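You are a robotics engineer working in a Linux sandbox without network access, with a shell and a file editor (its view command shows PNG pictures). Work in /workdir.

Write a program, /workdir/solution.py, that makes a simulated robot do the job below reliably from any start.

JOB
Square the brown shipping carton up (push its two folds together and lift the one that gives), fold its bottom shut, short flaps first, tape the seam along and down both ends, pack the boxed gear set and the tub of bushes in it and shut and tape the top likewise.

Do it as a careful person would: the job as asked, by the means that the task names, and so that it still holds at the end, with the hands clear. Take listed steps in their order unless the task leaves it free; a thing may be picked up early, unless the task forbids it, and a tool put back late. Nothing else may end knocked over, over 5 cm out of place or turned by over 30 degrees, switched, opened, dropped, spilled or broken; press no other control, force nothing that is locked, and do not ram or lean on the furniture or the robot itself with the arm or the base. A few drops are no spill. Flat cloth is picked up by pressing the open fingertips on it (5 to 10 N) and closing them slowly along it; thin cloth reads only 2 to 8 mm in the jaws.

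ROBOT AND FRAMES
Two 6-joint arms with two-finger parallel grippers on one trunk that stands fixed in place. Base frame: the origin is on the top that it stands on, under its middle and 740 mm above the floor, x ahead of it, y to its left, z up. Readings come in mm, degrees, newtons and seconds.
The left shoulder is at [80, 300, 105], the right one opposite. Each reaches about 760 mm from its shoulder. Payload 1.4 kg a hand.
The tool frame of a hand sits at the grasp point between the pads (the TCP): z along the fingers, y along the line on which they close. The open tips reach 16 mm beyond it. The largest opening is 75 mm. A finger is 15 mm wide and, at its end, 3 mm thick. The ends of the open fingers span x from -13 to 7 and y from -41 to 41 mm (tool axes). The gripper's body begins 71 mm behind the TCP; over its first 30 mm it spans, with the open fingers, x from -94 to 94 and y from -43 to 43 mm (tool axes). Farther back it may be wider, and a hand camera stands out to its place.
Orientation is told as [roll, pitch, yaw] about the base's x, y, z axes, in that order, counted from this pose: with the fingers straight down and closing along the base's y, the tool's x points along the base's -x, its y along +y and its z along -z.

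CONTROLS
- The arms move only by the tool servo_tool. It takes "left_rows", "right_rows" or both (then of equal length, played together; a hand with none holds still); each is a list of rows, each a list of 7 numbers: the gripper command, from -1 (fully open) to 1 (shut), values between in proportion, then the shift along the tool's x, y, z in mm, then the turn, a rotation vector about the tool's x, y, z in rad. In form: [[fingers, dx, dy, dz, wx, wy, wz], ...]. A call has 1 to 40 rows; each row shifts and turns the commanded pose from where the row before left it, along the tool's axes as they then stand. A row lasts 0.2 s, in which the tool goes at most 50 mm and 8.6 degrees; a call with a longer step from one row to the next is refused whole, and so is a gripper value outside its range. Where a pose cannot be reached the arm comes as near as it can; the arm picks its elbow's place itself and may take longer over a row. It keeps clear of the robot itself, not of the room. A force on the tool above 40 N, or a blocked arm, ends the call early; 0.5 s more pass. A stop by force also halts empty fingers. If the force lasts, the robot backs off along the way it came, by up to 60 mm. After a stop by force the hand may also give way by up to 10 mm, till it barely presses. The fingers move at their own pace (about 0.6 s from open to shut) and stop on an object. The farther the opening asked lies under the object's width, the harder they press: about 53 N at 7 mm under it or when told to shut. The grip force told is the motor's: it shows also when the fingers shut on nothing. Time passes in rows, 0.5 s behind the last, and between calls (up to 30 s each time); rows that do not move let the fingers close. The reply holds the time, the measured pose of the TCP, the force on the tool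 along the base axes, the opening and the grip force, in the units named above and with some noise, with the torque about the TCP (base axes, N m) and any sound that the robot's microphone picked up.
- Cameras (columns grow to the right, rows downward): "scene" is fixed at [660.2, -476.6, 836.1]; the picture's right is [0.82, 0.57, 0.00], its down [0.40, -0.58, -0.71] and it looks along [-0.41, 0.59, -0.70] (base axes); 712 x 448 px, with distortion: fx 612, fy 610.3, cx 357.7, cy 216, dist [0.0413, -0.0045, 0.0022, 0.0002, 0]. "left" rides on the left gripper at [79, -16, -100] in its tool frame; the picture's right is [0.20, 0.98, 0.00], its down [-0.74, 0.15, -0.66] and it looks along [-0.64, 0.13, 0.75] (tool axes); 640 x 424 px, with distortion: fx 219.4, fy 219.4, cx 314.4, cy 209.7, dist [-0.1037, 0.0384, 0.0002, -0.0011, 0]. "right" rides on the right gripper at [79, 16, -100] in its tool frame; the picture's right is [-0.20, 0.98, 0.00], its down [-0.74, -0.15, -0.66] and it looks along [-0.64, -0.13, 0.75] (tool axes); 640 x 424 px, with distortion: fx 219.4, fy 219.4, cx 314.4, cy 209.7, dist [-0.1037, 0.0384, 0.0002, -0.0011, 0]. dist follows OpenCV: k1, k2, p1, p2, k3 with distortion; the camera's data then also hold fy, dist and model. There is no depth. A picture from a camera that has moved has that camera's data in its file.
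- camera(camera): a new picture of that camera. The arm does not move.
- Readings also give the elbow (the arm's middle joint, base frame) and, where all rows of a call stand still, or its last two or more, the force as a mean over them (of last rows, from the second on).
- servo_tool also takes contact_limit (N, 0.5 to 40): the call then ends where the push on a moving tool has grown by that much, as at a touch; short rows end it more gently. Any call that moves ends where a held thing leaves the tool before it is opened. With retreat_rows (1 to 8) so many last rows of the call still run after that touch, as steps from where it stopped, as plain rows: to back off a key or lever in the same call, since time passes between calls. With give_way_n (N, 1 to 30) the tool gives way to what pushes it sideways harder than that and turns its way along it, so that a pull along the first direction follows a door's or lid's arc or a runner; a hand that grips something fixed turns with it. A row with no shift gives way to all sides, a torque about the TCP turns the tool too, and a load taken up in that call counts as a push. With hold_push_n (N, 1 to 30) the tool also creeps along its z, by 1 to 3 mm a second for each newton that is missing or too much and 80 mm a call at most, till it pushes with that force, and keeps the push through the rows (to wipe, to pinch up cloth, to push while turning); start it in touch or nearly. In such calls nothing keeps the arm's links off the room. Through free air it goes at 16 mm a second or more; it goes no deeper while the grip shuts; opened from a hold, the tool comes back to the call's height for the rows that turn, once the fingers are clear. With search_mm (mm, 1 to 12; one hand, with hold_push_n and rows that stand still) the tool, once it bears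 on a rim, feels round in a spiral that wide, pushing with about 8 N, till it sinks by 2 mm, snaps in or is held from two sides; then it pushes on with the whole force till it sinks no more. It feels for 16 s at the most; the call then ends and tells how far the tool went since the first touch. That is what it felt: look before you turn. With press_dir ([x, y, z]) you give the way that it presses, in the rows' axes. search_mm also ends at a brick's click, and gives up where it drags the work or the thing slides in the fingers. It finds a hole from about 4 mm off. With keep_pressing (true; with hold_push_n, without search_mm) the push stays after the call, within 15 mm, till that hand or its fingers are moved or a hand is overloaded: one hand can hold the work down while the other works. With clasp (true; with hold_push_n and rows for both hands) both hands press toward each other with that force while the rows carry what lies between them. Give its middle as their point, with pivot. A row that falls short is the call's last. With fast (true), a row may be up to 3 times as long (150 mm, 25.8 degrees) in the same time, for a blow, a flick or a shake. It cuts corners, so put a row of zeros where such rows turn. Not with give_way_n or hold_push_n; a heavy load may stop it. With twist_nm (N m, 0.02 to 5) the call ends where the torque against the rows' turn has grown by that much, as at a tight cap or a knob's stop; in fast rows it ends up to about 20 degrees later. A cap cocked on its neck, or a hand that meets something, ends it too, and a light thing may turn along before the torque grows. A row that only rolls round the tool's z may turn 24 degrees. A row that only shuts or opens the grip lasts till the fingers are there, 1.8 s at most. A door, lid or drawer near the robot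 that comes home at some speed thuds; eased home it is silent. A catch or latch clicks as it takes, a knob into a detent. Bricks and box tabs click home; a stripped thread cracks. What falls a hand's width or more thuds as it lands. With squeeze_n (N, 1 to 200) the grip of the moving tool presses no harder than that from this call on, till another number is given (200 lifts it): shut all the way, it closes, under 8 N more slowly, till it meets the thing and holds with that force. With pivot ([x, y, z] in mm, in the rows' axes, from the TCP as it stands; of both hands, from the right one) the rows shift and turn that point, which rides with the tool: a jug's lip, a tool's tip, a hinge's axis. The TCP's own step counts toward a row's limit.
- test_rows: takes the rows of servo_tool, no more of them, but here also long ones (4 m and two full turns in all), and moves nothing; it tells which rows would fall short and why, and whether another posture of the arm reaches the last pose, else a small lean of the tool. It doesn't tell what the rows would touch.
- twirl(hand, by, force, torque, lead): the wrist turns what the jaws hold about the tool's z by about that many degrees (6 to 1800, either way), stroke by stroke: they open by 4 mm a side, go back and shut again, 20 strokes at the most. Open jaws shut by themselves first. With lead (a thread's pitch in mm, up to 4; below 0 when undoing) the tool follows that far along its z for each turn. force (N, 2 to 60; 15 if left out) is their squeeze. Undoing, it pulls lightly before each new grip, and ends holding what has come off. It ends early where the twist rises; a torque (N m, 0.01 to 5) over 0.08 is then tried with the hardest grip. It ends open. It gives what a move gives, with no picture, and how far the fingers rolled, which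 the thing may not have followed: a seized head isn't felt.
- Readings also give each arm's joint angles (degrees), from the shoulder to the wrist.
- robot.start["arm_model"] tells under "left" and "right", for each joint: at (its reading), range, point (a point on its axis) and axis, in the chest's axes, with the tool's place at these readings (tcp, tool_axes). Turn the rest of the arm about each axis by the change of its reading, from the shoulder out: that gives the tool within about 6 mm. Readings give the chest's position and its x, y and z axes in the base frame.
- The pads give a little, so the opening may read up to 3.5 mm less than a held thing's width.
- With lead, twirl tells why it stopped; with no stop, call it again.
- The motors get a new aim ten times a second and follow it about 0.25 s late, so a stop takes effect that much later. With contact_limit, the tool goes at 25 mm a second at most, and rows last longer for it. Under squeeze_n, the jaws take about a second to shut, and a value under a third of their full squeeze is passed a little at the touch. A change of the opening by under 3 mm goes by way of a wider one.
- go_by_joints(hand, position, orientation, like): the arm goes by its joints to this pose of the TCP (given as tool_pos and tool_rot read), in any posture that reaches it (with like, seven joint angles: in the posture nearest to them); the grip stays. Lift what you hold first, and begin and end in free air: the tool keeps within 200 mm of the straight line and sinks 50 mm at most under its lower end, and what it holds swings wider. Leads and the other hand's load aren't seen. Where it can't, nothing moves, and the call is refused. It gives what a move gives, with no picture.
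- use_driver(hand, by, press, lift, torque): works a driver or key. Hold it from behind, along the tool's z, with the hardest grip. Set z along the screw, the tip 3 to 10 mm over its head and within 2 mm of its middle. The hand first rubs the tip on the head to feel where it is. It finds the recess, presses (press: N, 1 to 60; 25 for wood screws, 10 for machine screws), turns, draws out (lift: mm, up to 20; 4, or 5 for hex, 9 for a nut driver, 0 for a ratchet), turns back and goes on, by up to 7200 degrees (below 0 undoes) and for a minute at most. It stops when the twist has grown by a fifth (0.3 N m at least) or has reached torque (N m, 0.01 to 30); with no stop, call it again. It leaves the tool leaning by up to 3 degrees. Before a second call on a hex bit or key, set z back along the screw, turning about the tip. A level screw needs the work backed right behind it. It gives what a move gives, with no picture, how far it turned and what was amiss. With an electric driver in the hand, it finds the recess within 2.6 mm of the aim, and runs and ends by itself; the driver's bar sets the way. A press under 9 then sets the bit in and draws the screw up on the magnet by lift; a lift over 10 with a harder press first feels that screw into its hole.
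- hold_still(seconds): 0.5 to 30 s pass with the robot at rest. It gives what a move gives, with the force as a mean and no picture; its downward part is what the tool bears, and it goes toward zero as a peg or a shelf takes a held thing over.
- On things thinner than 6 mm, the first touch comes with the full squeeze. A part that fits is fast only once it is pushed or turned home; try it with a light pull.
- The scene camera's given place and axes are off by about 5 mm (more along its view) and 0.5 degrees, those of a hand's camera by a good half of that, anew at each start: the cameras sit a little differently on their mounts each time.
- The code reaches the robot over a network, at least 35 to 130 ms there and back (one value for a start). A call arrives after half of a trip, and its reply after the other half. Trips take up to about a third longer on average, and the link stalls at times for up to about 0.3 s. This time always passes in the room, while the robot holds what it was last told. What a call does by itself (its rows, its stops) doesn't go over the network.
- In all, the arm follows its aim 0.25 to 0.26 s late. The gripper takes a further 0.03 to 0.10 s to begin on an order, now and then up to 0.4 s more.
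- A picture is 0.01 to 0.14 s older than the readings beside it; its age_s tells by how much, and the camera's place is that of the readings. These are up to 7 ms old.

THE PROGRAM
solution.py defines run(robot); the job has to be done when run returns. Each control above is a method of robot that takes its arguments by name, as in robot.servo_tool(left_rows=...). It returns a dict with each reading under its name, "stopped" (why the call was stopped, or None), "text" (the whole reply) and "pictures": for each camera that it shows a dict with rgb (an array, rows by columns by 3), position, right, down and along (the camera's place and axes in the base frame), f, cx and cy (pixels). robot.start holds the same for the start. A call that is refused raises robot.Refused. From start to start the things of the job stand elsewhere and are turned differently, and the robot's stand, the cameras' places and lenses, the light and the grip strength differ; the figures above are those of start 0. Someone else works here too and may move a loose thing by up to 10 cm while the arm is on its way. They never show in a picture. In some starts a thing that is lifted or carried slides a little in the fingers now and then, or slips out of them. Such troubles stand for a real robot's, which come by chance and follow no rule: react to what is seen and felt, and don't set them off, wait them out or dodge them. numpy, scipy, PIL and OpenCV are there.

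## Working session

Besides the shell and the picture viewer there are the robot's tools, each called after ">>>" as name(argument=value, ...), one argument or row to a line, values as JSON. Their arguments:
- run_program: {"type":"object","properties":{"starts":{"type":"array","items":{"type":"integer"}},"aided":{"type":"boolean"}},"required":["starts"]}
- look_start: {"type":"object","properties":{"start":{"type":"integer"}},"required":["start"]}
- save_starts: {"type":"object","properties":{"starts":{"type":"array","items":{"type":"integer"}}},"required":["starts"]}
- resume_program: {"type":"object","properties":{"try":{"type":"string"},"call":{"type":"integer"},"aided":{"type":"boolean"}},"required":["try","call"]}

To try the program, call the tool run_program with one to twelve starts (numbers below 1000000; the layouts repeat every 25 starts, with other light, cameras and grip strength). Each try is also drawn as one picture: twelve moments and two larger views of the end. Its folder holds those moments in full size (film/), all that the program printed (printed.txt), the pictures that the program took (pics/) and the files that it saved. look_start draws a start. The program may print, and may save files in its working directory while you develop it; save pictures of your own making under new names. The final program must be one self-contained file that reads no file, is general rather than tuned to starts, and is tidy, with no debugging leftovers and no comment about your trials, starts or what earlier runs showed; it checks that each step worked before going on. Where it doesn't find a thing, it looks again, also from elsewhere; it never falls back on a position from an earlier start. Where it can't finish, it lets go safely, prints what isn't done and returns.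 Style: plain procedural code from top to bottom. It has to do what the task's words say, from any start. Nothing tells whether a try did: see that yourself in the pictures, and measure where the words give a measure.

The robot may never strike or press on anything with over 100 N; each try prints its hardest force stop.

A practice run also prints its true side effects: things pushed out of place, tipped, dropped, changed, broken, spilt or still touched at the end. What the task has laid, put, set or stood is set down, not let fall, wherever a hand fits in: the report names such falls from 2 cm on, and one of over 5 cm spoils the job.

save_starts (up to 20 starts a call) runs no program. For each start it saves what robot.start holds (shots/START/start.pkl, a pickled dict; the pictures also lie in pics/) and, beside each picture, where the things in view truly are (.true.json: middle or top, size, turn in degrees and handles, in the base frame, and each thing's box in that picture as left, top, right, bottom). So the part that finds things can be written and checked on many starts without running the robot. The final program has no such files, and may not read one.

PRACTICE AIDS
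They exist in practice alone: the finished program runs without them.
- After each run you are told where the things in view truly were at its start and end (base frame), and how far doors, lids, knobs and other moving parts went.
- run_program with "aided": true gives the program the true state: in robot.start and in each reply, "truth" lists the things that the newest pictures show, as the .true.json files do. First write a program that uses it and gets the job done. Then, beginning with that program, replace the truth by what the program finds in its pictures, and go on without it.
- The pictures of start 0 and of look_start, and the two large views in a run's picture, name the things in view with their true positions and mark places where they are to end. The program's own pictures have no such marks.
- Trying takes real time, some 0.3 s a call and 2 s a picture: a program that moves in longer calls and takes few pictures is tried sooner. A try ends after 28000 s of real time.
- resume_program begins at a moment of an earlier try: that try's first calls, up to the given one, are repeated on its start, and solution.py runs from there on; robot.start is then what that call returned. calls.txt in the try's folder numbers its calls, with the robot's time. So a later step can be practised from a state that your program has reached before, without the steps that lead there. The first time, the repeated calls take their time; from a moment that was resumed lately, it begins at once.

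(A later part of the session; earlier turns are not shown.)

```bash
cd /workdir && cat src/a_base.py src/c_move.py
```

```text
from functools import partial

import cv2
import numpy as np
from scipy.ndimage import gaussian_filter
from scipy.spatial.transform import Rotation

HANDS = ("left", "right")
SIDE = {"left": 1.0, "right": -1.0}
OTHER = {"left": "right", "right": "left"}
EX, EY, EZ = np.eye(3)
DOWN = np.diag([-1.0, 1.0, -1.0])

S = {}  # the robot, its last readings and all that is known of the room


class Trouble(Exception):
    """A step could not be done."""


class NoWay(Trouble):
    """A pose cannot be reached; nothing has moved."""


# ---------------------------------------------------------------- frames

def unit(v):
    v = np.asarray(v, float)
    return v / np.linalg.norm(v, axis=-1, keepdims=True)


def wrap(deg):
    return (deg + 180.0) % 360.0 - 180.0


def sin(deg):
    return np.sin(np.radians(deg))


def cos(deg):
    return np.cos(np.radians(deg))


def atan2(y, x):
    return np.degrees(np.arctan2(y, x))


def rx(deg):
    c, s = cos(deg), sin(deg)
    return np.array([[1, 0, 0], [0, c, -s], [0, s, c]])


def ry(deg):
    c, s = cos(deg), sin(deg)
    return np.array([[c, 0, s], [0, 1, 0], [-s, 0, c]])


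def rz(deg):
    c, s = cos(deg), sin(deg)
    return np.array([[c, -s, 0], [s, c, 0], [0, 0, 1]])


def turn(vector):
    """Rotation matrix of a rotation vector in radians."""
    return cv2.Rodrigues(np.asarray(vector, float))[0]


def turn_vector(R):
    return Rotation.from_matrix(R).as_rotvec()


def frame(p=(0, 0, 0), R=None):
    T = np.eye(4)
    T[:3, 3] = p
    if R is not None:
        T[:3, :3] = R
    return T


def inv(T):
    return frame(-T[:3, :3].T @ T[:3, 3], T[:3, :3].T)


def at(T, points):
    """Points given in the frame T, told in its parent frame."""
    return np.asarray(points, float) @ T[:3, :3].T + T[:3, 3]


def between(A, B, t):
    R = A[:3, :3] @ turn(t * turn_vector(A[:3, :3].T @ B[:3, :3]))
    return frame(A[:3, 3] + t * (B[:3, 3] - A[:3, 3]), R)


def apart(A, B):
    """Distance (mm) and angle (degrees) between two poses."""
    c = (np.trace(A[:3, :3].T @ B[:3, :3]) - 1) / 2
    return np.linalg.norm(A[:3, 3] - B[:3, 3]), np.degrees(np.arccos(np.clip(c, -1, 1)))


def pointing(z, x):
    """Tool axes with the fingers along z and the camera's side toward x."""
    z = unit(z)
    y = unit(np.cross(z, x))
    return np.column_stack([np.cross(y, z), y, z])


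# ---------------------------------------------------------------- kinematics

UPPER, FORE, FORE_BEND, WRIST = 264.0, 252.2, 13.76, 74.0
TCP, TIP = np.array([44.0, 0.0, 166.3]), np.array([0.0, 0.0, 15.0])
Q_MIN = np.array([-148.0, -88.0, 2.0, -88.0, -88.0, -118.0])
Q_MAX = np.array([148.0, 118.0, 175.0, 88.0, 88.0, 118.0])


def foot(hand):
    return np.array([60.0, 300.0 * SIDE[hand], 105.0])


def chain(hand, q):
    """Tool pose, and a point and the axis of each joint."""
    R1 = rz(q[0])
    shoulder = foot(hand) + 20.0 * R1[:, 0]
    elbow = shoulder + UPPER * (R1 @ ry(q[1]))[:, 2]
    fore = elbow + FORE * (R1 @ ry(q[1] + q[2] - FORE_BEND))[:, 2]
    R4 = R1 @ ry(q[1] + q[2] + q[3])
    wrist = fore + WRIST * R4[:, 2]
    R = R4 @ rx(-q[4]) @ rz(q[5])
    points = np.array([foot(hand), shoulder, elbow, fore, wrist, wrist])
    axes = np.array([EZ, R1[:, 1], R1[:, 1], R1[:, 1], -R4[:, 0], R[:, 2]])
    return frame(wrist + R @ TCP, R), points, axes


def fk(hand, q):
    return chain(hand, q)[0]


def ik(hand, T):
    """Joint angles for a tool pose, and how many degrees the tightest joint has to spare."""
    R = T[:3, :3]
    w = T[:3, 3] - R @ TCP - foot(hand)
    q1 = atan2(w[1], w[0])
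    L = rz(-q1) @ R
    q5 = np.degrees(np.arcsin(np.clip(L[1, 2], -1, 1)))
    pitch = (atan2(L[0, 2], L[2, 2]) + 40.0) % 360.0 - 40.0
    M = rx(q5) @ ry(-pitch) @ L
    r = np.hypot(w[0], w[1]) - 20.0 - WRIST * sin(pitch)
    z = w[2] - WRIST * cos(pitch)
    c = (r * r + z * z - UPPER ** 2 - FORE ** 2) / (2 * UPPER * FORE)
    bend = np.degrees(np.arccos(np.clip(c, -1, 1)))
    q2 = atan2(r, z) - atan2(FORE * sin(bend), UPPER + FORE * cos(bend))
    q3 = bend + FORE_BEND
    q = np.array([q1, q2, q3, pitch - q2 - q3, q5, atan2(M[1, 0], M[0, 0])])
    spare = min((q - Q_MIN).min(), (Q_MAX - q).min(), bend - 10.0 - 100.0 * max(c - 1, 0))
    return q, spare


def joints(hand):
    a = S["now"][hand + "_joint angles"]
    s = SIDE[hand]
    return np.array([-s * a[0], a[1], a[3], a[4], s * (a[5] - 90.0), -s * a[6]])


def read_pose(hand):
    R = Rotation.from_euler("xyz", S["now"][hand + "_tool_rot"], degrees=True).as_matrix()
    return frame(S["now"][hand + "_tool_pos"], R @ DOWN)


# ---------------------------------------------------------------- where the arms truly are

STIFFNESS = np.radians([80.0, 80.0, 80.0, 10.0, 10.0, 10.0])  # N m a degree
DRAG = np.array([0.33, 0.22, 0.27, 0.85, 0.9, 0.8])  # degrees by which a moving joint without load trails
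MID_POSTURE = np.array([0.0, 0.0, 100.0, 70.0, 0.0, 0.0])


def nudge(x):
    """A small change of pose from three shifts (mm) and three turns (degrees)."""
    return frame(x[:3], turn(np.radians(x[3:6])))


def joint_torques(hand, q, force, point=(0, 0, 0), torque=(0, 0, 0)):
    """Torques in the joints from a force (base axes) at a point of the tool."""
    T, p, a = chain(hand, q)
    return ((np.cross(at(T, point) - p, force) / 1000.0 + torque) * a).sum(1)


def weight_torques(hand, q):
    T, p, a = chain(hand, q)
    middles = np.array([p[0], (p[1] + p[2]) / 2, (p[2] + p[3]) / 2, (p[3] + p[4]) / 2 + 40 * a[4], p[4],
                        at(T, [-40, 0, -95])])
    weights = np.triu(np.tile([0.0, 11.8, 9.8, 4.4, 3.4, 6.9], (6, 1)))
    lever = weights @ middles - weights.sum(1)[:, None] * p
    return (lever[:, 0] * a[:, 1] - lever[:, 1] * a[:, 0]) / 1000.0


def error_terms(hand, q, trailing=np.zeros(6)):
    """What the joints' errors grow with: nothing, load, play, the last move's way, and the angle."""
    g = weight_torques(hand, q)
    return np.array([np.ones(6), g, np.tanh(g / 0.03), np.tanh(3 * trailing),
                     sin(q - MID_POSTURE), cos(q - MID_POSTURE) - 1])


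def stand(hand, errors):
    return frame(foot(hand)) @ nudge(errors[6]) @ frame(-foot(hand))


def true_fk(hand, q, terms=None, errors=None):
    errors = S["errors"][hand] if errors is None else errors
    terms = error_terms(hand, q) if terms is None else terms
    return stand(hand, errors) @ fk(hand, q + (terms * errors[:6]).sum(0))


def true_ik(hand, T):
    errors = S["errors"][hand]
    q, spare = ik(hand, inv(stand(hand, errors)) @ T)
    q = q - (error_terms(hand, q) * errors[:6]).sum(0)
    return q, min(spare + 6.0, (q - Q_MIN).min(), (Q_MAX - q).min())


def tool(hand):
    q = joints(hand)
    return true_fk(hand, q, error_terms(hand, q, S["told"][hand] - q))


def aim(hand):
    return true_fk(hand, S["aim"][hand])


def opening(hand):
    return S["now"][hand + "_opening"]


# ---------------------------------------------------------------- moving

def take_over(hand):
    """Go on from the pose that is read, which the robot holds after a stop."""
    S["cmd"][hand] = read_pose(hand)
    S["told"][hand] = joints(hand)
    S["aim"][hand] = joints(hand)
    S["trim"][hand] = np.zeros(6)
    S["way"][hand] = np.zeros(6)
    S["push"][hand] = np.zeros(6)


def drag(hand, q):
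    return DRAG + 0.145 * np.abs(weight_torques(hand, q) + lead(hand, q, S["push"][hand]) * STIFFNESS)


def lead(hand, q, push):
    """Degrees by which the command must lead q to bear the load and to give the push."""
    weight, middle = S["load"][hand]
    torques = joint_torques(hand, q, weight * EZ, middle) + joint_torques(hand, q, push[:3], S["tip"][hand], push[3:])
    return torques / STIFFNESS - 0.03 * weight_torques(hand, q)


def send(told, **options):
    """Command lists of joint angles for one hand or both."""
    count = max(len(qs) for qs in told.values())
    last = {h: S["told"][h] for h in told}
    pose = {h: S["cmd"][h] for h in told}
    steps = []
    for k in range(count):
        goal = {h: np.clip(qs[min(k, len(qs) - 1)], Q_MIN + 2.5, Q_MAX - 2.5) for h, qs in told.items()}
        for parts in range(1, 60):
            qs = [{h: last[h] + (goal[h] - last[h]) * (i + 1) / parts for h in told} for i in range(parts)]
            poses = [{h: fk(h, q[h]) for h in told} for q in qs]
            far, angle = np.max([apart(a[h], b[h]) for a, b in zip([pose] + poses, poses) for h in told], axis=0)
            if far < 48 and angle < 8.3:
                break
        steps += zip(qs, poses)
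        last, pose = goal, poses[-1]
    for k in range(0, len(steps), 40):
        rows = {h + "_rows": [] for h in told}
        for q, T in steps[k:k + 40]:
            for h in told:
                D = inv(S["cmd"][h]) @ T[h]
                rows[h + "_rows"].append([1 - S["jaws"][h] / 37.5, *D[:3, 3].tolist(), *turn_vector(D[:3, :3]).tolist()])
                S["cmd"][h], S["told"][h] = T[h], q[h]
        S["now"] = S["robot"].servo_tool(**rows, **options)
        S["heard"] = S.get("heard", "") + "".join(line for line in S["now"]["text"].split("\n") if line.startswith("heard"))
        if S["now"]["stopped"] or "out of reach" in S["now"]["text"]:
            for h in told:
                take_over(h)
            raise Trouble("the robot stopped short (%s)" % (S["now"]["stopped"] or "out of reach"))


def follow(paths, pushes=None, **options):
    """Take the hands through lists of joint angles, leading them for friction, load and push."""
    told = {}
    for h, path in paths.items():
        wanted = np.asarray((pushes or {}).get(h, S["push"][h]), float)
        wanted = np.pad(wanted, [(0, 0)] * (wanted.ndim - 1) + [(0, 6 - wanted.shape[-1])])
        if wanted.ndim == 1:
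            wanted = np.linspace(S["push"][h], wanted, len(path) + 1)[1:]
        told[h] = []
        for q, push in zip(path, wanted):
            S["way"][h] = np.clip(S["way"][h] + (q - S["aim"][h]) / 0.3, -1, 1)
            S["aim"][h], S["push"][h] = q, push
            told[h].append(q + drag(h, q) * S["way"][h] + S["trim"][h] + lead(h, q, push))
    send(told, **options)


def through(paths, pushes=None, **options):
    """Take the hands through lists of tool poses."""
    solved = {h: [true_ik(h, T) for T in path] for h, path in paths.items()}
    if min(spare for path in solved.values() for _, spare in path) < -4:
        raise NoWay("a pose is out of reach")
    follow({h: [q for q, _ in path] for h, path in solved.items()}, pushes, **options)


def straight(goals, step=25.0, pushes=None, least=1, **options):
    """Move the tools in straight lines, by so many mm a row."""
    start = {h: aim(h) for h in goals}
    far, angle = np.max([apart(start[h], T) for h, T in goals.items()], axis=0)
    n = int(max(least, np.ceil(far / step), np.ceil(angle / min(7.0, step / 2))))
    through({h: [between(start[h], T, (i + 1) / n) for i in range(n)] for h, T in goals.items()}, pushes, **options)


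def settle(*hands, within=1.5, tries=3):
    """Trim the commands till free hands rest where they are aimed."""
    for _ in range(tries):
        off = [h for h in hands if apart(fk(h, joints(h)) @ frame(S["tip"][h]), fk(h, S["aim"][h]) @ frame(S["tip"][h]))[0] > within]
        if not off:
            return
        for h in off:
            miss = S["aim"][h] - joints(h)
            way = np.where(np.abs(miss) > 0.12, np.sign(miss), S["way"][h])
            S["trim"][h] += np.clip(miss, -3, 3) * np.where(way * S["way"][h] > 0.9, 0.9, 0.3)
            S["way"][h] = way
        follow({h: [S["aim"][h]] for h in off})


def jaws(widths, **options):
    """Open or shut the fingers to these widths."""
    S["jaws"].update(widths)
    send({h: [S["told"][h]] * 2 for h in widths}, **options)


def wait(seconds):
    S["now"] = S["robot"].hold_still(seconds=seconds)


def felt_torques(hand):
    """Torques in the joints from what the hand pushes on, beyond its load and the friction."""
    q = joints(hand)
    return (S["told"][hand] - q - lead(hand, q, np.zeros(6)) - drag(hand, q) * S["way"][hand]) * STIFFNESS


def felt_push(hand):
    """The force with which the hand's working point pushes."""
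    q = joints(hand)
    J = np.column_stack([joint_torques(hand, q, e, S["tip"][hand]) for e in np.eye(3)])
    doubt = drag(hand, q) * STIFFNESS
    A = J / doubt[:, None]
    return np.linalg.solve(A.T @ A + 0.01 * np.eye(3), A.T @ (felt_torques(hand) / doubt))


def begin(robot):
    S.update(robot=robot, now=robot.start, taped=[])
    for name in ("cmd", "told", "aim", "trim", "way", "push", "jaws", "load", "tip", "errors", "held", "things", "tint", "eyes", "holds"):
        S[name] = {}
    for h in HANDS:
        take_over(h)
        S["jaws"][h], S["load"][h], S["tip"][h] = 75.0, (0.0, np.zeros(3)), np.zeros(3)
        S["errors"][h], S["held"][h], S["holds"][h] = np.zeros((8, 6)), np.zeros((0, 4)), None
    S["errors"]["scene"] = np.zeros(6)


def anchor(hand):
    """Make the robot's commanded pose a known one."""
    T = S["cmd"][hand]
    angles = Rotation.from_matrix(T[:3, :3] @ DOWN).as_euler("xyz", degrees=True)
    S["now"] = S["robot"].go_by_joints(hand=hand, position=T[:3, 3].tolist(), orientation=angles.tolist())
```

```bash
cd /workdir && cat src/k_tape.py src/m_pack.py src/p_job.py src/x_dev.py
```

```text
# ---------------------------------------------------------------- taping

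GUN_WEIGHT, GUN_MIDDLE = 4.5, np.array([15.0, -3.0, 29.0])
END = LONG / 2 + CARD
TAIL = 50.0  # how far the roller goes down each end
PRESS, HOLD = 6.3, 13.0  # newtons on the roller, and under the hand that holds the carton
NO_PUSH = np.zeros(3)


def seam_frame(box):
    """A frame on the shut side that is up, with x along the seam and away from the robot."""
    T = box["T"]
    yaw = wrap(2 * yaw_of(T)) / 2
    return spot(T[0, 3], T[1, 3], yaw, T[2, 3] + HIGH / 2 + CARD)


def rolling(seam, along, up, forward):
    """The tool's pose with the roller's axle at a place of the seam's frame and the gun leaning forward."""
    R = ry(forward) @ np.column_stack([-EZ, -EX, EY])
    return seam @ frame([along, 0, up], R) @ frame(-ROLLER) @ S["grip"]


def holding(seam, along, up, skew, tilt):
    """The right hand with a fingertip on either side of the seam."""
    return touching(at(seam, [along, 0, up]), lean(yaw_of(seam) + skew, tilt, 180), -EZ)


def hold_flaps():
    """Press both long flaps flat with the open fingers of the right hand, near the seam's far end."""
    seam = seam_frame(S["box"])
    use_fingertips({"right": 75.0})

    def path(c):
        return [holding(seam, 58, 65, 30, c[0] + 6), holding(seam, 60, 6, 35, c[0]), holding(seam, 65, -2, c[1], c[0])]

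    poses = path(easiest("right", [(t, s) for s in (48, 42) for t in (35, 42, 50)], path, [None] * 3, 75.0))
    travel("right", poses[0], margin=10)
    settle("right", within=2.5)
    straight({"right": poses[1]}, 8, {"right": -2 * EZ})
    straight({"right": poses[2]}, 5, {"right": -9 * EZ})


def lift_holder():
    straight({"right": aim("right") @ frame([0, 0, -35])}, 8, {"right": NO_PUSH})
    travel("right", HOME, margin=14)


def bring_gun():
    """Hang the gun before the carton's near end, by way of the air over the carton."""
    seam = seam_frame(S["box"])
    make_room("left", rolling(seam, -END, 100, 8))
    travel("left", rolling(seam, -40, 105, 12), margin=25, pace=0.7)
    straight({"left": rolling(seam, -END - ROLLER_RADIUS - 28, 100, 8)}, 14)
    straight({"left": rolling(seam, -END - ROLLER_RADIUS - 24, -TAIL, 7)}, 16)


def measure_grip():
    """See with the other hand's camera how the gun hangs in the fingers, and where the carton stands."""
    G = tool("left") @ inv(S["grip"])
    watch("right", np.vstack([at(G, GUN_BALLS[:, :3]), carton_points(S["box"])[::9]]), 35, 130)
    views = take("scene", "right")
    pivot = frame(S["grip"][:3, 3])

    def hanging(x):
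        return G @ pivot @ nudge(x) @ inv(pivot)

    clear = shaded(views + take("left"), S["things"]["carton"])
    G = max((hanging(np.array([slide, 0, 0, 0, pitch, 0])) for slide in range(-16, 25, 8) for pitch in range(-12, 25, 3)),
            key=lambda T: match(clear, LOOKS["gun"][:3], T))
    x, share = fit(clear, lambda x: outline("gun", hanging(x)), OUTLINES["gun"], [6, 1.5, 3, 1, 4, 1], (12, 8, 5, 4))
    gun()  #D
    in_hand("left", "gun", inv(hanging(x)) @ tool("left"))
    say('grip', x, round(share, 2)); gun()  #D
    box, share = fit_carton(shaded(views, [block(hanging(x), [-154, -63, 0], [154, 63, 58])]), S["box"], 110)
    judge(box, share)  #D
    if share > 0.55:
        note_carton(box)


def tape_seam():
    """Roll one strip up the near end, along the seam and down the far end, and cut it."""
    seam, r = seam_frame(S["box"]), ROLLER_RADIUS
    ahead = seam[:3, 0]

    def roll(along, up, forward, push, step=4.0, least=1, hold=None):
        goals, pushes = {"left": rolling(seam, along, up, forward)}, {"left": push}
        if hold is not None:
            goals["right"], pushes["right"] = aim("right"), hold
        S["heard"] = ""
        straight(goals, step, pushes, least)
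        say('roll', along, up, forward, at(inv(seam), tip("left")).round(0), felt_push("left"), S["heard"])  #D
        return S["heard"]

    straight({"left": rolling(seam, -END - r - 16, -TAIL, 5)}, 6)
    settle("left", within=2.5)
    tell()  #D
    roll(-END - r, -TAIL, 5, 0.7 * ahead)
    roll(-END - r, -TAIL, 5, PRESS * ahead, least=4, hold=-HOLD * EZ - 2.5 * ahead)
    near = at(inv(seam), tip("left"))[0] + r - 2
    roll(near - r, -9, 5, PRESS * ahead, 5)
    tell()  #D
    roll(near - r, 3, 5, ahead, least=3, hold=-9 * EZ)
    roll(near - r, r + 11, 5, 0.4 * ahead)
    for ahead_by in (13, 18, 23, 28):
        roll(near + ahead_by, r + 7, 5, NO_PUSH)
        if at(inv(seam), tip("left"))[0] > near + 8:
            break
    roll(near + ahead_by, r, 5, 0.4 * ahead - PRESS * EZ, least=5)
    lift_holder()
    tell()  #D
    roll(0, r, 25, -PRESS * EZ, 5)
    roll(60, r, 40, -PRESS * EZ, 5)
    mates = [np.vstack(body("left", S["aim"]["left"]))] * 2
    choice = easiest("right", [(s, t) for s in (45, 30, 60) for t in (35, 45, 25)],
                     lambda c: [holding(seam, -55, up, *c) for up in (25, 0)], [None] * 2, 75.0, mates)
    travel("right", holding(seam, -55, 25, *choice), margin=14)
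    straight({"right": holding(seam, -55, -2, *choice)}, 6)
    roll(60, r, 42, -PRESS * EZ, least=3, hold=-HOLD * EZ)
    roll(END - 15, r, 48, -PRESS * EZ, 5)
    roll(END + 1, r, 48, -PRESS * EZ, 3)
    roll(END + r, r - 2, 50, -EZ, least=3)
    for more in (0, 4, 8, 12, 16):
        roll(END + r + 9 + more, -12 - more / 2, 52, NO_PUSH)
        if at(inv(seam), tip("left"))[2] < -9:
            break
    roll(END + r, -13, 52, -0.7 * ahead - 0.5 * EZ)
    roll(END + r, -13, 52, -PRESS * ahead - 0.7 * EZ, least=4, hold=-HOLD * EZ + 2.5 * ahead)
    roll(END + r, -TAIL, 52, -PRESS * ahead - 0.7 * EZ)
    snap('scene'); tell()  #D
    for forward in (42, 35, 28, 20):
        if "snap" in roll(END + r, -TAIL, forward, -PRESS * ahead - 0.7 * EZ, 6):
            break
    roll(END + r + 8, -TAIL, forward, NO_PUSH, least=4, hold=-6 * EZ)
    roll(END + r + 25, -TAIL + 20, 45, NO_PUSH, 8)
    lift_holder()


# ---------------------------------------------------------------- picking up and setting down

HOVER = 65 * EZ
GRIP_WIDTHS = {"gear set": (47, 59), "tub": (45, 59), "gun": (15, 30)}
FLOOR = 2 * CARD


def good_grip(offset, tilt):
    return frame([offset, 0, 28], lean(0, tilt, 180))


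def grips(name, for_work):
    """Tool poses in a thing's frame: those to pack or to tape with, or all that do to move it."""
    if name == "gun":
        return [GUN_GRIP @ frame(R=ry(-4) @ rz(spin)) for spin in ((0,) if for_work else (0, 180))]
    spins = range(0, 360, 180 if name == "gear set" else 30)
    offset = 28 if for_work and name == "gear set" else 0
    return [frame(R=rz(spin)) @ good_grip(offset, tilt) for tilt in ((38,) if for_work else (8, 30, 19, 42)) for spin in spins]


def thing_balls(name):
    if name == "gun":
        return GUN_BALLS
    reach = GOODS[name][0] / 2 - 27
    return np.array([[x, 0, 24, 33] for x in (-reach, 0, reach)])


def in_hand(hand, name, grip):
    """Note that the hand holds a thing; grip is the tool's pose in the thing's frame."""
    balls = thing_balls(name)
    S["things"].pop(name, None)
    S["holds"][hand], S["grip"] = name, grip
    S["held"][hand] = np.column_stack([at(inv(grip), balls[:, :3]), balls[:, 3]])
    if name == "gun":
        S["load"][hand], S["tip"][hand] = (GUN_WEIGHT, at(inv(grip), GUN_MIDDLE)), at(inv(grip), ROLLER)


def empty(hand):
    S["holds"][hand], S["held"][hand], S["load"][hand] = None, np.zeros((0, 4)), (0.0, np.zeros(3))
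    S["tip"][hand], S["push"][hand] = np.zeros(3), np.zeros(6)


def grip_ease(hand, T):
    poses = (T, shifted(T, HOVER))
    if min(ik(hand, P)[1] for P in poses) < 0:
        return -99.0
    return min(min(ease(hand, P, S["things"]["carton"], 75.0).min() for P in poses), 28.0)


def best_grip(hand, name, T, for_work):
    """The grip that suits the hand best for the thing at T, and its ease."""
    shape = S["things"].pop(name, None)
    choices = grips(name, for_work)
    scores = [grip_ease(hand, T @ grip) - 0.05 * k - 0.02 * abs(ik(hand, T @ grip)[0][5]) for k, grip in enumerate(choices)]
    if shape:
        S["things"][name] = shape
    return choices[int(np.argmax(scores))], max(scores)


def make_room(hand, T):
    """Take the other hand away if it is near where this one is to go."""
    other, there = OTHER[hand], np.vstack(body(hand, true_ik(hand, T)[0]))
    if ball_gap(there, body(other, S["aim"][other])[0][:FIXED]) < 50:
        travel(other, HOME + [25 * SIDE[other], -20, 15, 0, 0, 0], margin=14)


def check_hold(hand):
    name = S["holds"][hand]
    if not GRIP_WIDTHS[name][0] < opening(hand) < GRIP_WIDTHS[name][1]:
        raise Trouble("the %s is not in the fingers" % name)


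def pick(hand, name, for_work):
    """Look at a thing from close by, grip it from above and lift it."""
    empty(hand)
    for _ in range(4):
        grip = best_grip(hand, name, S[name], for_work)[0]
        make_room(hand, S[name] @ grip)
        jaws({hand: 60.0 if name == "gun" else 75.0}, squeeze_n=200)
        travel(hand, shifted(S[name] @ grip, HOVER), margin=16)
        settle(hand)
        was, yaws = S[name], [0] if name == "tub" else yaw_of(S[name]) + np.arange(-40, 41, 4)
        now = find(shaded(take(hand, "scene"), S["things"]["carton"]), name, was[:2, 3], (110, 110), yaws)
        far, angle = apart(was, seek(name) if now is None else note(name, now))
        if far < 14 and angle < 8:
            break
    else:
        raise Trouble("the %s does not stay where it is seen" % name)
    T = S[name] @ grip
    straight({hand: shifted(T, 34 * EZ)}, 10)
    settle(hand)
    straight({hand: T}, 8)
    if tool(hand)[2, 3] > T[2, 3] + 9:
        straight({hand: shifted(T, HOVER)}, 10)
        raise Trouble("the fingers came down on the %s" % name)
    jaws({hand: 0.0}, squeeze_n=200 if name == "gun" else 35)
    in_hand(hand, name, grip)
    check_hold(hand)
    straight({hand: shifted(T, HOVER)}, 10)
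    check_hold(hand)


def put(hand, place):
    """Set down on the table what the hand holds."""
    name, T = S["holds"][hand], place @ S["grip"]
    make_room(hand, T)
    travel(hand, shifted(T, HOVER), margin=22, pace=0.7)
    settle(hand, within=3.0)
    straight({hand: shifted(T, 8 * EZ)}, 10)
    straight({hand: shifted(T, -4 * EZ)}, 3)
    weight, S["tip"][hand] = S["load"][hand]
    if weight:
        straight({hand: shifted(T, -EZ)}, 3, {hand: -weight * EZ}, least=4)
    jaws({hand: 60.0 if name == "gun" else 75.0}, squeeze_n=200)
    empty(hand)
    straight({hand: shifted(T, HOVER)}, 14)
    note(name, place)


def free_places(name, hands, keep_out):
    """Places for a thing that are clear of all else, those handiest for these hands first."""
    balls = thing_balls(name)
    feet = [block(frame(foot(h)), [-45, -105, -105], [45, 105, 100]) for h in HANDS]
    blocks = POLE + feet + [b for other, thing in S["things"].items() if other != name for b in thing]
    spots, found = lattice(np.arange(0, 580, 20), np.arange(-700, 701, 20), 0), []
    for yaw in range(0, 360, {"gun": 15, "gear set": 30, "tub": 45}[name]):
        laid = np.tile(np.column_stack([balls[:, :3] @ rz(yaw).T * [1, 1, 0.3], balls[:, 3]]), (len(spots), 1, 1))
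        laid[..., :3] += spots[:, None]
        gaps, clear = (block_gaps(laid.reshape(-1, 4), near).reshape(len(spots), -1).min(1) for near in (blocks, keep_out + feet))
        edge = (inside_table(laid[..., :3]) - laid[..., 3]).min(1)
        held = spots + rz(yaw) @ grips(name, False)[0][:3, 3]
        cost = np.max([np.abs(np.linalg.norm((held - foot(h))[:, :2], axis=1) - 320) for h in hands], axis=0)
        cost -= 2 * np.minimum(gaps, 55) + 2 * np.minimum(edge, 25)
        found += [(cost[k], *spots[k, :2], yaw) for k in np.flatnonzero((gaps > 22) & (clear > 0) & (edge > 4))]
    return [spot(*place) for _, *place in sorted(found)]


def place_for(name, hand, grip, taker, for_work, keep_out):
    """A free place where this hand can set the thing down and the taker can pick it up, or None."""
    best, tried = (4.0, None), 0
    for place in free_places(name, {hand, taker}, keep_out):
        if tried > 150 or best[0] > 17:
            break
        if ik(hand, place @ grip)[1] > 6 and any(ik(taker, place @ g)[1] > 6 for g in grips(name, for_work)):
            shape, tried = S["things"].pop(name, []), tried + 1
            score = grip_ease(hand, place @ grip)
            S["things"][name] = shape
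            if score > best[0]:
                best = max(best, (min(score, best_grip(taker, name, place, for_work)[1]), place), key=lambda b: b[0])
    return best[1]


def hand_to(taker, name, for_work=True, keep_out=()):
    """Move a thing, from hand to hand if need be, till it lies clear of the boxes and in the taker's reach."""
    balls, keep_out = thing_balls(name), list(keep_out)
    for _ in range(4):
        here = np.column_stack([at(S[name], balls[:, :3]), balls[:, 3]])
        if best_grip(taker, name, S[name], for_work)[1] > 2 and (not keep_out or block_gaps(here, keep_out).min() > -12):
            return
        hand = max(HANDS, key=lambda h: best_grip(h, name, S[name], False)[1] + 15 * (h == taker))
        grip = best_grip(hand, name, S[name], False)[0]
        place = place_for(name, hand, grip, taker, for_work, keep_out)
        if place is None and hand != taker:
            place = place_for(name, hand, grip, taker, False, [])
        if place is None:
            break
        say('move', name, hand, place[:2, 3], round(yaw_of(place)))  #D
        pick(hand, name, False)
        put(hand, place if name == "gun" else on_table(place @ grip @ inv(S["grip"])))
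    raise NoWay("there is no free place for the %s" % name)


# ---------------------------------------------------------------- packing

def reaching(hand, T):
    """The pose, leaned away from the shoulder as far as the wrist needs to bend and to clear the carton."""
    axis, middle = unit(np.cross(T[:3, 3] - foot(hand), EZ)), T[:3, 3] + 50 * EZ
    for angle in np.radians(np.arange(0, 46, 2)):
        P = frame(middle, turn(axis * angle)) @ frame(-middle) @ T
        q, spare = true_ik(hand, P)
        if spare > 5 and block_gaps(body(hand, q)[0][HAND_BALLS:FIXED], S["things"]["carton"]).min() > 0:
            break
    return P


def pack(hand, name, end):
    """Set one of the goods down at one end of the open carton."""
    def inside(x, z):
        seam = seam_frame(S["box"])
        return reaching(hand, spot(*seam[:2, 3], yaw_of(seam) + end, FLOOR) @ frame([x, 0, z]) @ good_grip(0, 38))

    way = [(48, 205), (52, 153), (62, 135), (62, 85), (54, 50)]
    hand_to(hand, name)
    pick(hand, name, True)
    observe(hands=[OTHER[hand]])
    make_room(hand, inside(*way[0]))
    travel(hand, inside(*way[0]), margin=20, pace=0.7)
    settle(hand, within=2.5)
    for point in way[1:] + [(54, 8)]:
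        straight({hand: inside(*point)}, 9)
        show(hand)  #D
    straight({hand: inside(54, -3)}, 3)
    show(hand); snap(hand); tell()  #D
    jaws({hand: 70.0})
    empty(hand)
    for point in way[::-1]:
        straight({hand: inside(*point)}, 14)


# ---------------------------------------------------------------- the job

def plan_places():
    """Choose where to square, turn and tape the carton: as far out as the table and the leaflet allow."""
    side = np.sign(S["box"]["T"][1, 0])

    def fits(T, a, b, bearing):
        rim = np.column_stack([at(T, border(a, b, 5)), np.zeros(32)])
        return block_gaps(rim, POLE + S["things"].get("leaflet", [])).min() > 12 and inside_table(at(T, [bearing, 0, 0])) > 0

    for t in np.linspace(0, 1, 11):
        S["station"] = spot(250 - 49 * t, 90 + 45 * t, 40 + 10 * t)
        if fits(S["station"], END, WIDE / 2 + CARD, END):
            break
    for x in np.arange(235, 199, -5):
        S["bench"] = spot(x, 60 * side, 90 * side)
        if fits(S["bench"], (LONG + WIDE) / 2, HIGH / 2 + FLAP, 0) and inside_table([x + 75, 0, 0]) > 0:
            break
    S["work area"] = [block(S["bench"], [-260, -135, 0], [225, 135, 200]), block(np.eye(4), [90, -130, 0], [x + 160, 265, 200]),
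                      block(S["station"], [-280, -45, 0], [0, 45, 200]), block(S["station"], [-130, -100, 0], [150, 100, 200])]
    S["packer"] = {"gear set": "left" if S["gear set"][1, 3] > 40 else "right", "tub": "left"}
    say('places', S["station"][:2, 3], x)  #D


def clear_table():
    """Put the goods out of the way, each in reach of the hand that will pack it."""
    plan_places()
    for name in sorted(GOODS, key=lambda name: max(best_grip(h, name, S[name], False)[1] for h in HANDS) < 8):
        hand_to(S["packer"][name], name, True, S["work area"])


def square():
    for _ in range(7):
        box = observe([lying(low_fold(S["box"]), a) for a in (FLAT, 65, 45, 95, 25)])
        far, angle = apart(on_table(box["T"]), S["bench"])
        if box["angle"] > 73:
            return
        if box["angle"] < 10 and (far > 14 or angle > 5):
            drag_flat(S["bench"])
        else:
            square_up()
    raise Trouble("the walls do not stay up")


def bring_carton(place, within=8.0, degrees=4.0):
    """Carry the carton till it is seen at the place."""
    for _ in range(4):
        T = S["box"]["T"]
        by = wrap(2 * (yaw_of(place) - yaw_of(T))) / 2
        if np.linalg.norm((place - T)[:2, 3]) < within and abs(by) < degrees:
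            return
        carry(*place[:2, 3], by)
        observe()
        within, degrees = within + 3, degrees + 1
    raise Trouble("the carton does not come to its place")


def stand_carton(up):
    """Turn the carton between the hands till its bottom (up is 1) or its top (-1) is up."""
    place = spot(S["bench"][0, 3], 85, 90)
    for _ in range(4):
        if up * S["box"]["T"][2, 2] > 0.5:
            return
        bring_carton(place, 22, 5)
        before, axis = S["box"], up * S["box"]["T"][:3, 2]
        quarter_turn(-np.sign(axis[0]) if abs(axis[0]) > 0.5 else 1, place)
        observe([before])
    raise Trouble("the carton does not turn over")


def fold_shut(overbend):
    """Fold the side that is up shut, short flaps first; overbend tells how far these can be pushed in."""
    jams = overbend < 140
    for _ in range(7):
        short, long = (S["box"]["flaps"][list(flaps_on_top(pair).values())] for pair in ((0, 1), (2, 3)))
        if long.min() > 40:
            return
        if short.min() < 65 and long.max() < 20:
            fold_short(overbend)
        else:
            bring_carton(S["station"], 14, 6)
            if jams and long.max() < 33:
                trap_short_flaps()
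            else:
                fold_long()
                jams = True
        observe()
    raise Trouble("the flaps do not stay folded")


def fold_bottom():
    stand_carton(1)
    fold_shut(150)


def fold_top():
    observe()
    bring_carton(S["station"], 14, 6)
    fold_shut(128)


def tape():
    bring_carton(S["station"], 10, 4)
    hand_to("left", "gun")
    pick("left", "gun", True)
    bring_gun()
    measure_grip()
    hold_flaps()
    tape_seam()
    flaps = loose_flaps(S["box"])
    note_carton(bent(S["box"], flaps, 90))
    put("left", S["gun"])
    return_gun()
    if observe()["flaps"][flaps].min() < 78:
        raise Trouble("the tape does not hold the flaps")
    S["taped"] += flaps
    note_carton(bent(S["box"], flaps, 90))


def turn_over():
    stand_carton(-1)
    bring_carton(S["station"], 14, 5)


def return_gun():
    place = S["gun's place"]
    far, angle = apart(S["gun"], place)
    if far > 25 or angle > 12:
        hand = "left" if place[1, 3] > 0 else "right"
        hand_to(hand, "gun", False)
        pick(hand, "gun", False)
        put(hand, place)


STEPS = [("find the things", look_round), ("clear the table's middle", clear_table), ("square the carton up", square),
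         ("fold the bottom shut", fold_bottom), ("tape the bottom", tape), ("turn the carton over", turn_over),
         ("pack the gear set", lambda: pack(S["packer"]["gear set"], "gear set", 0)), ("pack the tub", lambda: pack("left", "tub", 180)),
         ("fold the top shut", fold_top), ("tape the top", tape)]

import pickle, time, copy, sys, traceback
np.set_printoptions(suppress=True,linewidth=220,precision=1)
LOG=[]; OUT=open('out.txt','w')
def say(*a): print(*a,file=OUT); OUT.flush()
class Counted:
    def __init__(s,robot,n=0): s.r=robot; s.n=n; s.start=robot.start; s.Refused=robot.Refused; s.truth=robot.start.get('truth')
    def __getattr__(s,name):
        def f(**k):
            r=getattr(s.r,name)(**k); s.n+=1; s.truth=r.get('truth',s.truth)
            extra=[l for l in r['text'].split('\n') if not l.startswith(('t:','left_','right_','chest','left joints','right joints','stops so'))]
            extra=[l for l in extra if not ('rip' in l or 'snap' in l)]
            if extra and name!='camera': say('  !',s.n,str(extra)[:400])
            F=[round(float(np.linalg.norm(r.get(h+'_ft_force',0)))) for h in HANDS]
            if max(F)>25 and name!='camera': say('  F',s.n,F,[f.name for f in traceback.extract_stack() if f.name not in ('send','follow','through','straight','f')][-1])
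            return r
        return f
def mark(name):
    pickle.dump((S['robot'].n,{k:v for k,v in S.items() if k not in('robot',)}),open(f'state_{name}.pkl','wb')); say('MARK',name,'call',S['robot'].n,'t',S['now']['t'])
def restore(robot,path):
    n,st=pickle.load(open(path,'rb')); S['taped']=[]; S.update(st); S['robot']=Counted(robot,n)
def snap(*cams,tag=''):
    for c in cams:
        r=S['robot'].camera(camera=c); p=dict(r['pictures'][c])
        LOG.append(dict(cam=c,tag=tag,pic=p,now={k:v for k,v in S['now'].items() if k not in('pictures','text','truth')},truth=r.get('truth'),told=dict(S['told'])))
    return p
def dump(): pickle.dump(LOG,open('log.pkl','wb'))
def truth(): return {t['name'].replace('brown shipping carton','c'):t for t in S['robot'].truth}
def tell(tag=''):
    T=truth(); s=''
    for n in sorted(T):
        t=T[n]
        if 'now' in t and (abs(t['now'])>1 and 'back wall' not in n): s+=' '+''.join(w[0] for w in n.split()[1:])+'=%.1f'%t['now']
        elif n=='c' or (n=='red tape gun' and t['centre'][2]>32): s+=f" {n[:3]}{[int(x) for x in t['centre']]} y{t.get('yaw')} t{t.get('tilt')}"
    say('   T',tag,s)
def show(h,tag=''):
    n=S['now']; tip=frame(S['tip'][h]); A=aim(h)@tip; T=tool(h)@tip
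    extra=[l for l in n['text'].split('\n') if not l.startswith(('t:','left_','right_','chest','left joints','right joints','stops so'))]
    say(tag,S['robot'].n,n['t'],h[0],'aim',A[:3,3].round(0),'d',(T-A)[:3,3].round(1),'push',felt_push(h).round(1),n[h+'_opening'],extra or '')
def cal9():
    for h in HANDS:
        z=np.load(f'/workdir/v/cal9_{h}.npy').reshape(8,6); S['errors'][h]=z[[0,2,3,4,5,6,7,1]]
LIMIT=2400
def watchdog():
    import threading, os, faulthandler
    def bark():
        say('WATCHDOG'); faulthandler.dump_traceback(file=OUT); OUT.flush()
        try: dump()
        finally: os._exit(3)
    t=threading.Timer(LIMIT,bark); t.daemon=True; t.start(); return t
def run(robot):
    dog=watchdog(); t0=time.time()
    try: trial(robot)
    except Exception: where()
    dump(); dog.cancel(); say('real',round(time.time()-t0))
def ang():
    T=truth(); return [T[n]['now'] for n in ('c left wall','c right wall') if n in T][0]

WALLS=['left','right','front','back']
def true_box(T=None):
    T=T or truth(); names=[f'c {w} wall' for w in WALLS]+[f'c {w} {e} flap' for e in ('bottom','top') for w in WALLS]; names[2]='c'
    old=S.setdefault('tb',dict(a=2.,f=np.zeros(8)))
    for n in names[:2]:
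        if n in T: old['a']=T[n]['now']
    if names[3] in T: old['a']=180-T[names[3]]['now']
    for k in range(8):
        if names[4+k] in T: old['f'][k]=T[names[4+k]]['now']
    B=carton_blocks(carton(np.eye(4),old['a'],old['f'])); I=[i for i,n in enumerate(names) if n in T]
    P=np.array([B[i][0][:3,3] for i in I]); Q=np.array([T[names[i]]['centre'] for i in I])
    R=Rotation.align_vectors(Q-Q.mean(0),P-P.mean(0))[0].as_matrix()
    return carton(frame(Q.mean(0)-R@P.mean(0),R),old['a'],old['f'])
def like(b,guess):
    return min([b,spun(b)],key=lambda c:apart(c['T'],guess['T'])[1])
def tell(tag=''):
    b=true_box(); b=like(b,S['box']) if 'box' in S else b
    e=Rotation.from_matrix(b['T'][:3,:3]).as_euler('xyz',degrees=True)
    say('   T',tag,b['T'][:3,3].round(0),'rpy',e.round(0),'a',round(b['angle'],1),b['flaps'].round(0))
def true_find(guess=None):
    return note_carton(like(true_box(),guess or S['box']))
_through=through
def through(paths,pushes=None,**o):
    n=max(len(p) for p in paths.values()); m=S.get('split')
    if not m or n<=m+2: return _through(paths,pushes,**o)
    for i in range(0,n,m):
        ok=_through({h:p[i:i+m] for h,p in paths.items()},pushes and {h:(p[i:i+m] if np.ndim(p)==2 else p) for h,p in pushes.items()},**o)
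        S.get('each',lambda:[show(h,' .') for h in paths])()
        [snap(c) for c in S.get('cams',['scene'])]; tell()
    return ok
def onwalls(pair=(0,1)):
    b=like(true_box(),S['box'])
    say('  on',*[at(inv(wall_frames(b)[k]),tip(h)).round(0) for h,k in facing_walls(b,pair).items()])
def gun(h='left'):
    T=truth(); t=T.get('red tape gun')
    if t:
        G=tool(h)@inv(S['grip']); say('   G centre',at(inv(G),t['centre']).round(0),'handle',at(inv(G),t['handles'][0]).round(0),'torques',(felt_torques(h)*100).round(0))
def others():
    for n,t in truth().items():
        if not n.startswith(('c','blue','boxed','tub','red tape gun')): say('   O',t)
def true_grip(h='left'):
    t=truth()['red tape gun']; G=tool(h)@inv(S['grip']); c=at(inv(G),t['centre']); d=c-at(inv(G),t['handles'][0])
    R=ry(atan2(-d[2],d[0])); in_hand(h,inv(frame(c-R@[0,0,29],R))@S['grip'])
def log(c):
    n=S['now']; p=dict(n['pictures'][c]); p['png']=cv2.imencode('.png',np.asarray(p.pop('rgb'),np.uint8))[1]
    LOG.append(dict(cam=c,tag=S.get('stage',''),call=S['robot'].n,pic=p,now={k:v for k,v in n.items() if k not in('pictures','text','truth')},truth=n.get('truth'),told=dict(S['told']),
        S=copy.deepcopy({k:S[k] for k in ('errors','tint','box','things','held','grip','gun','tub','gear set') if k in S})))
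def snap(*cams,tag=''): return take(*cams)


def judge(b,share):
    if b is None: return say('   V none')
    t=like(true_box(),b); 
    say('   V',round(share,2),b['T'][:3,3].round(0),'yaw',round(yaw_of(b['T'])),'a',round(b['angle']),b['flaps'].round(0),'| err',(b['T']-t['T'])[:3,3].round(0),round(apart(b['T'],t['T'])[1],1),round(b['angle']-t['angle'],1),(b['flaps']-t['flaps']).round(0).astype(int))
def steps(robot,first=0,last=99,state=None):
    if state is True: pass
    elif state: restore(robot,f'/workdir/runs/{state}/state_{first}.pkl')
    else:
        begin(Counted(robot)); draw_postures()
        for h in HANDS: anchor(h)
    for k,(name,step) in list(enumerate(STEPS))[first:last]:
        S['stage']=k; step(); mark(k+1)


def where():
    e=sys.exc_info(); say('EXC',repr(e[1])[:200],' > '.join(f'{f.name}:{f.lineno}' for f in traceback.extract_tb(e[2])[-9:]))
```

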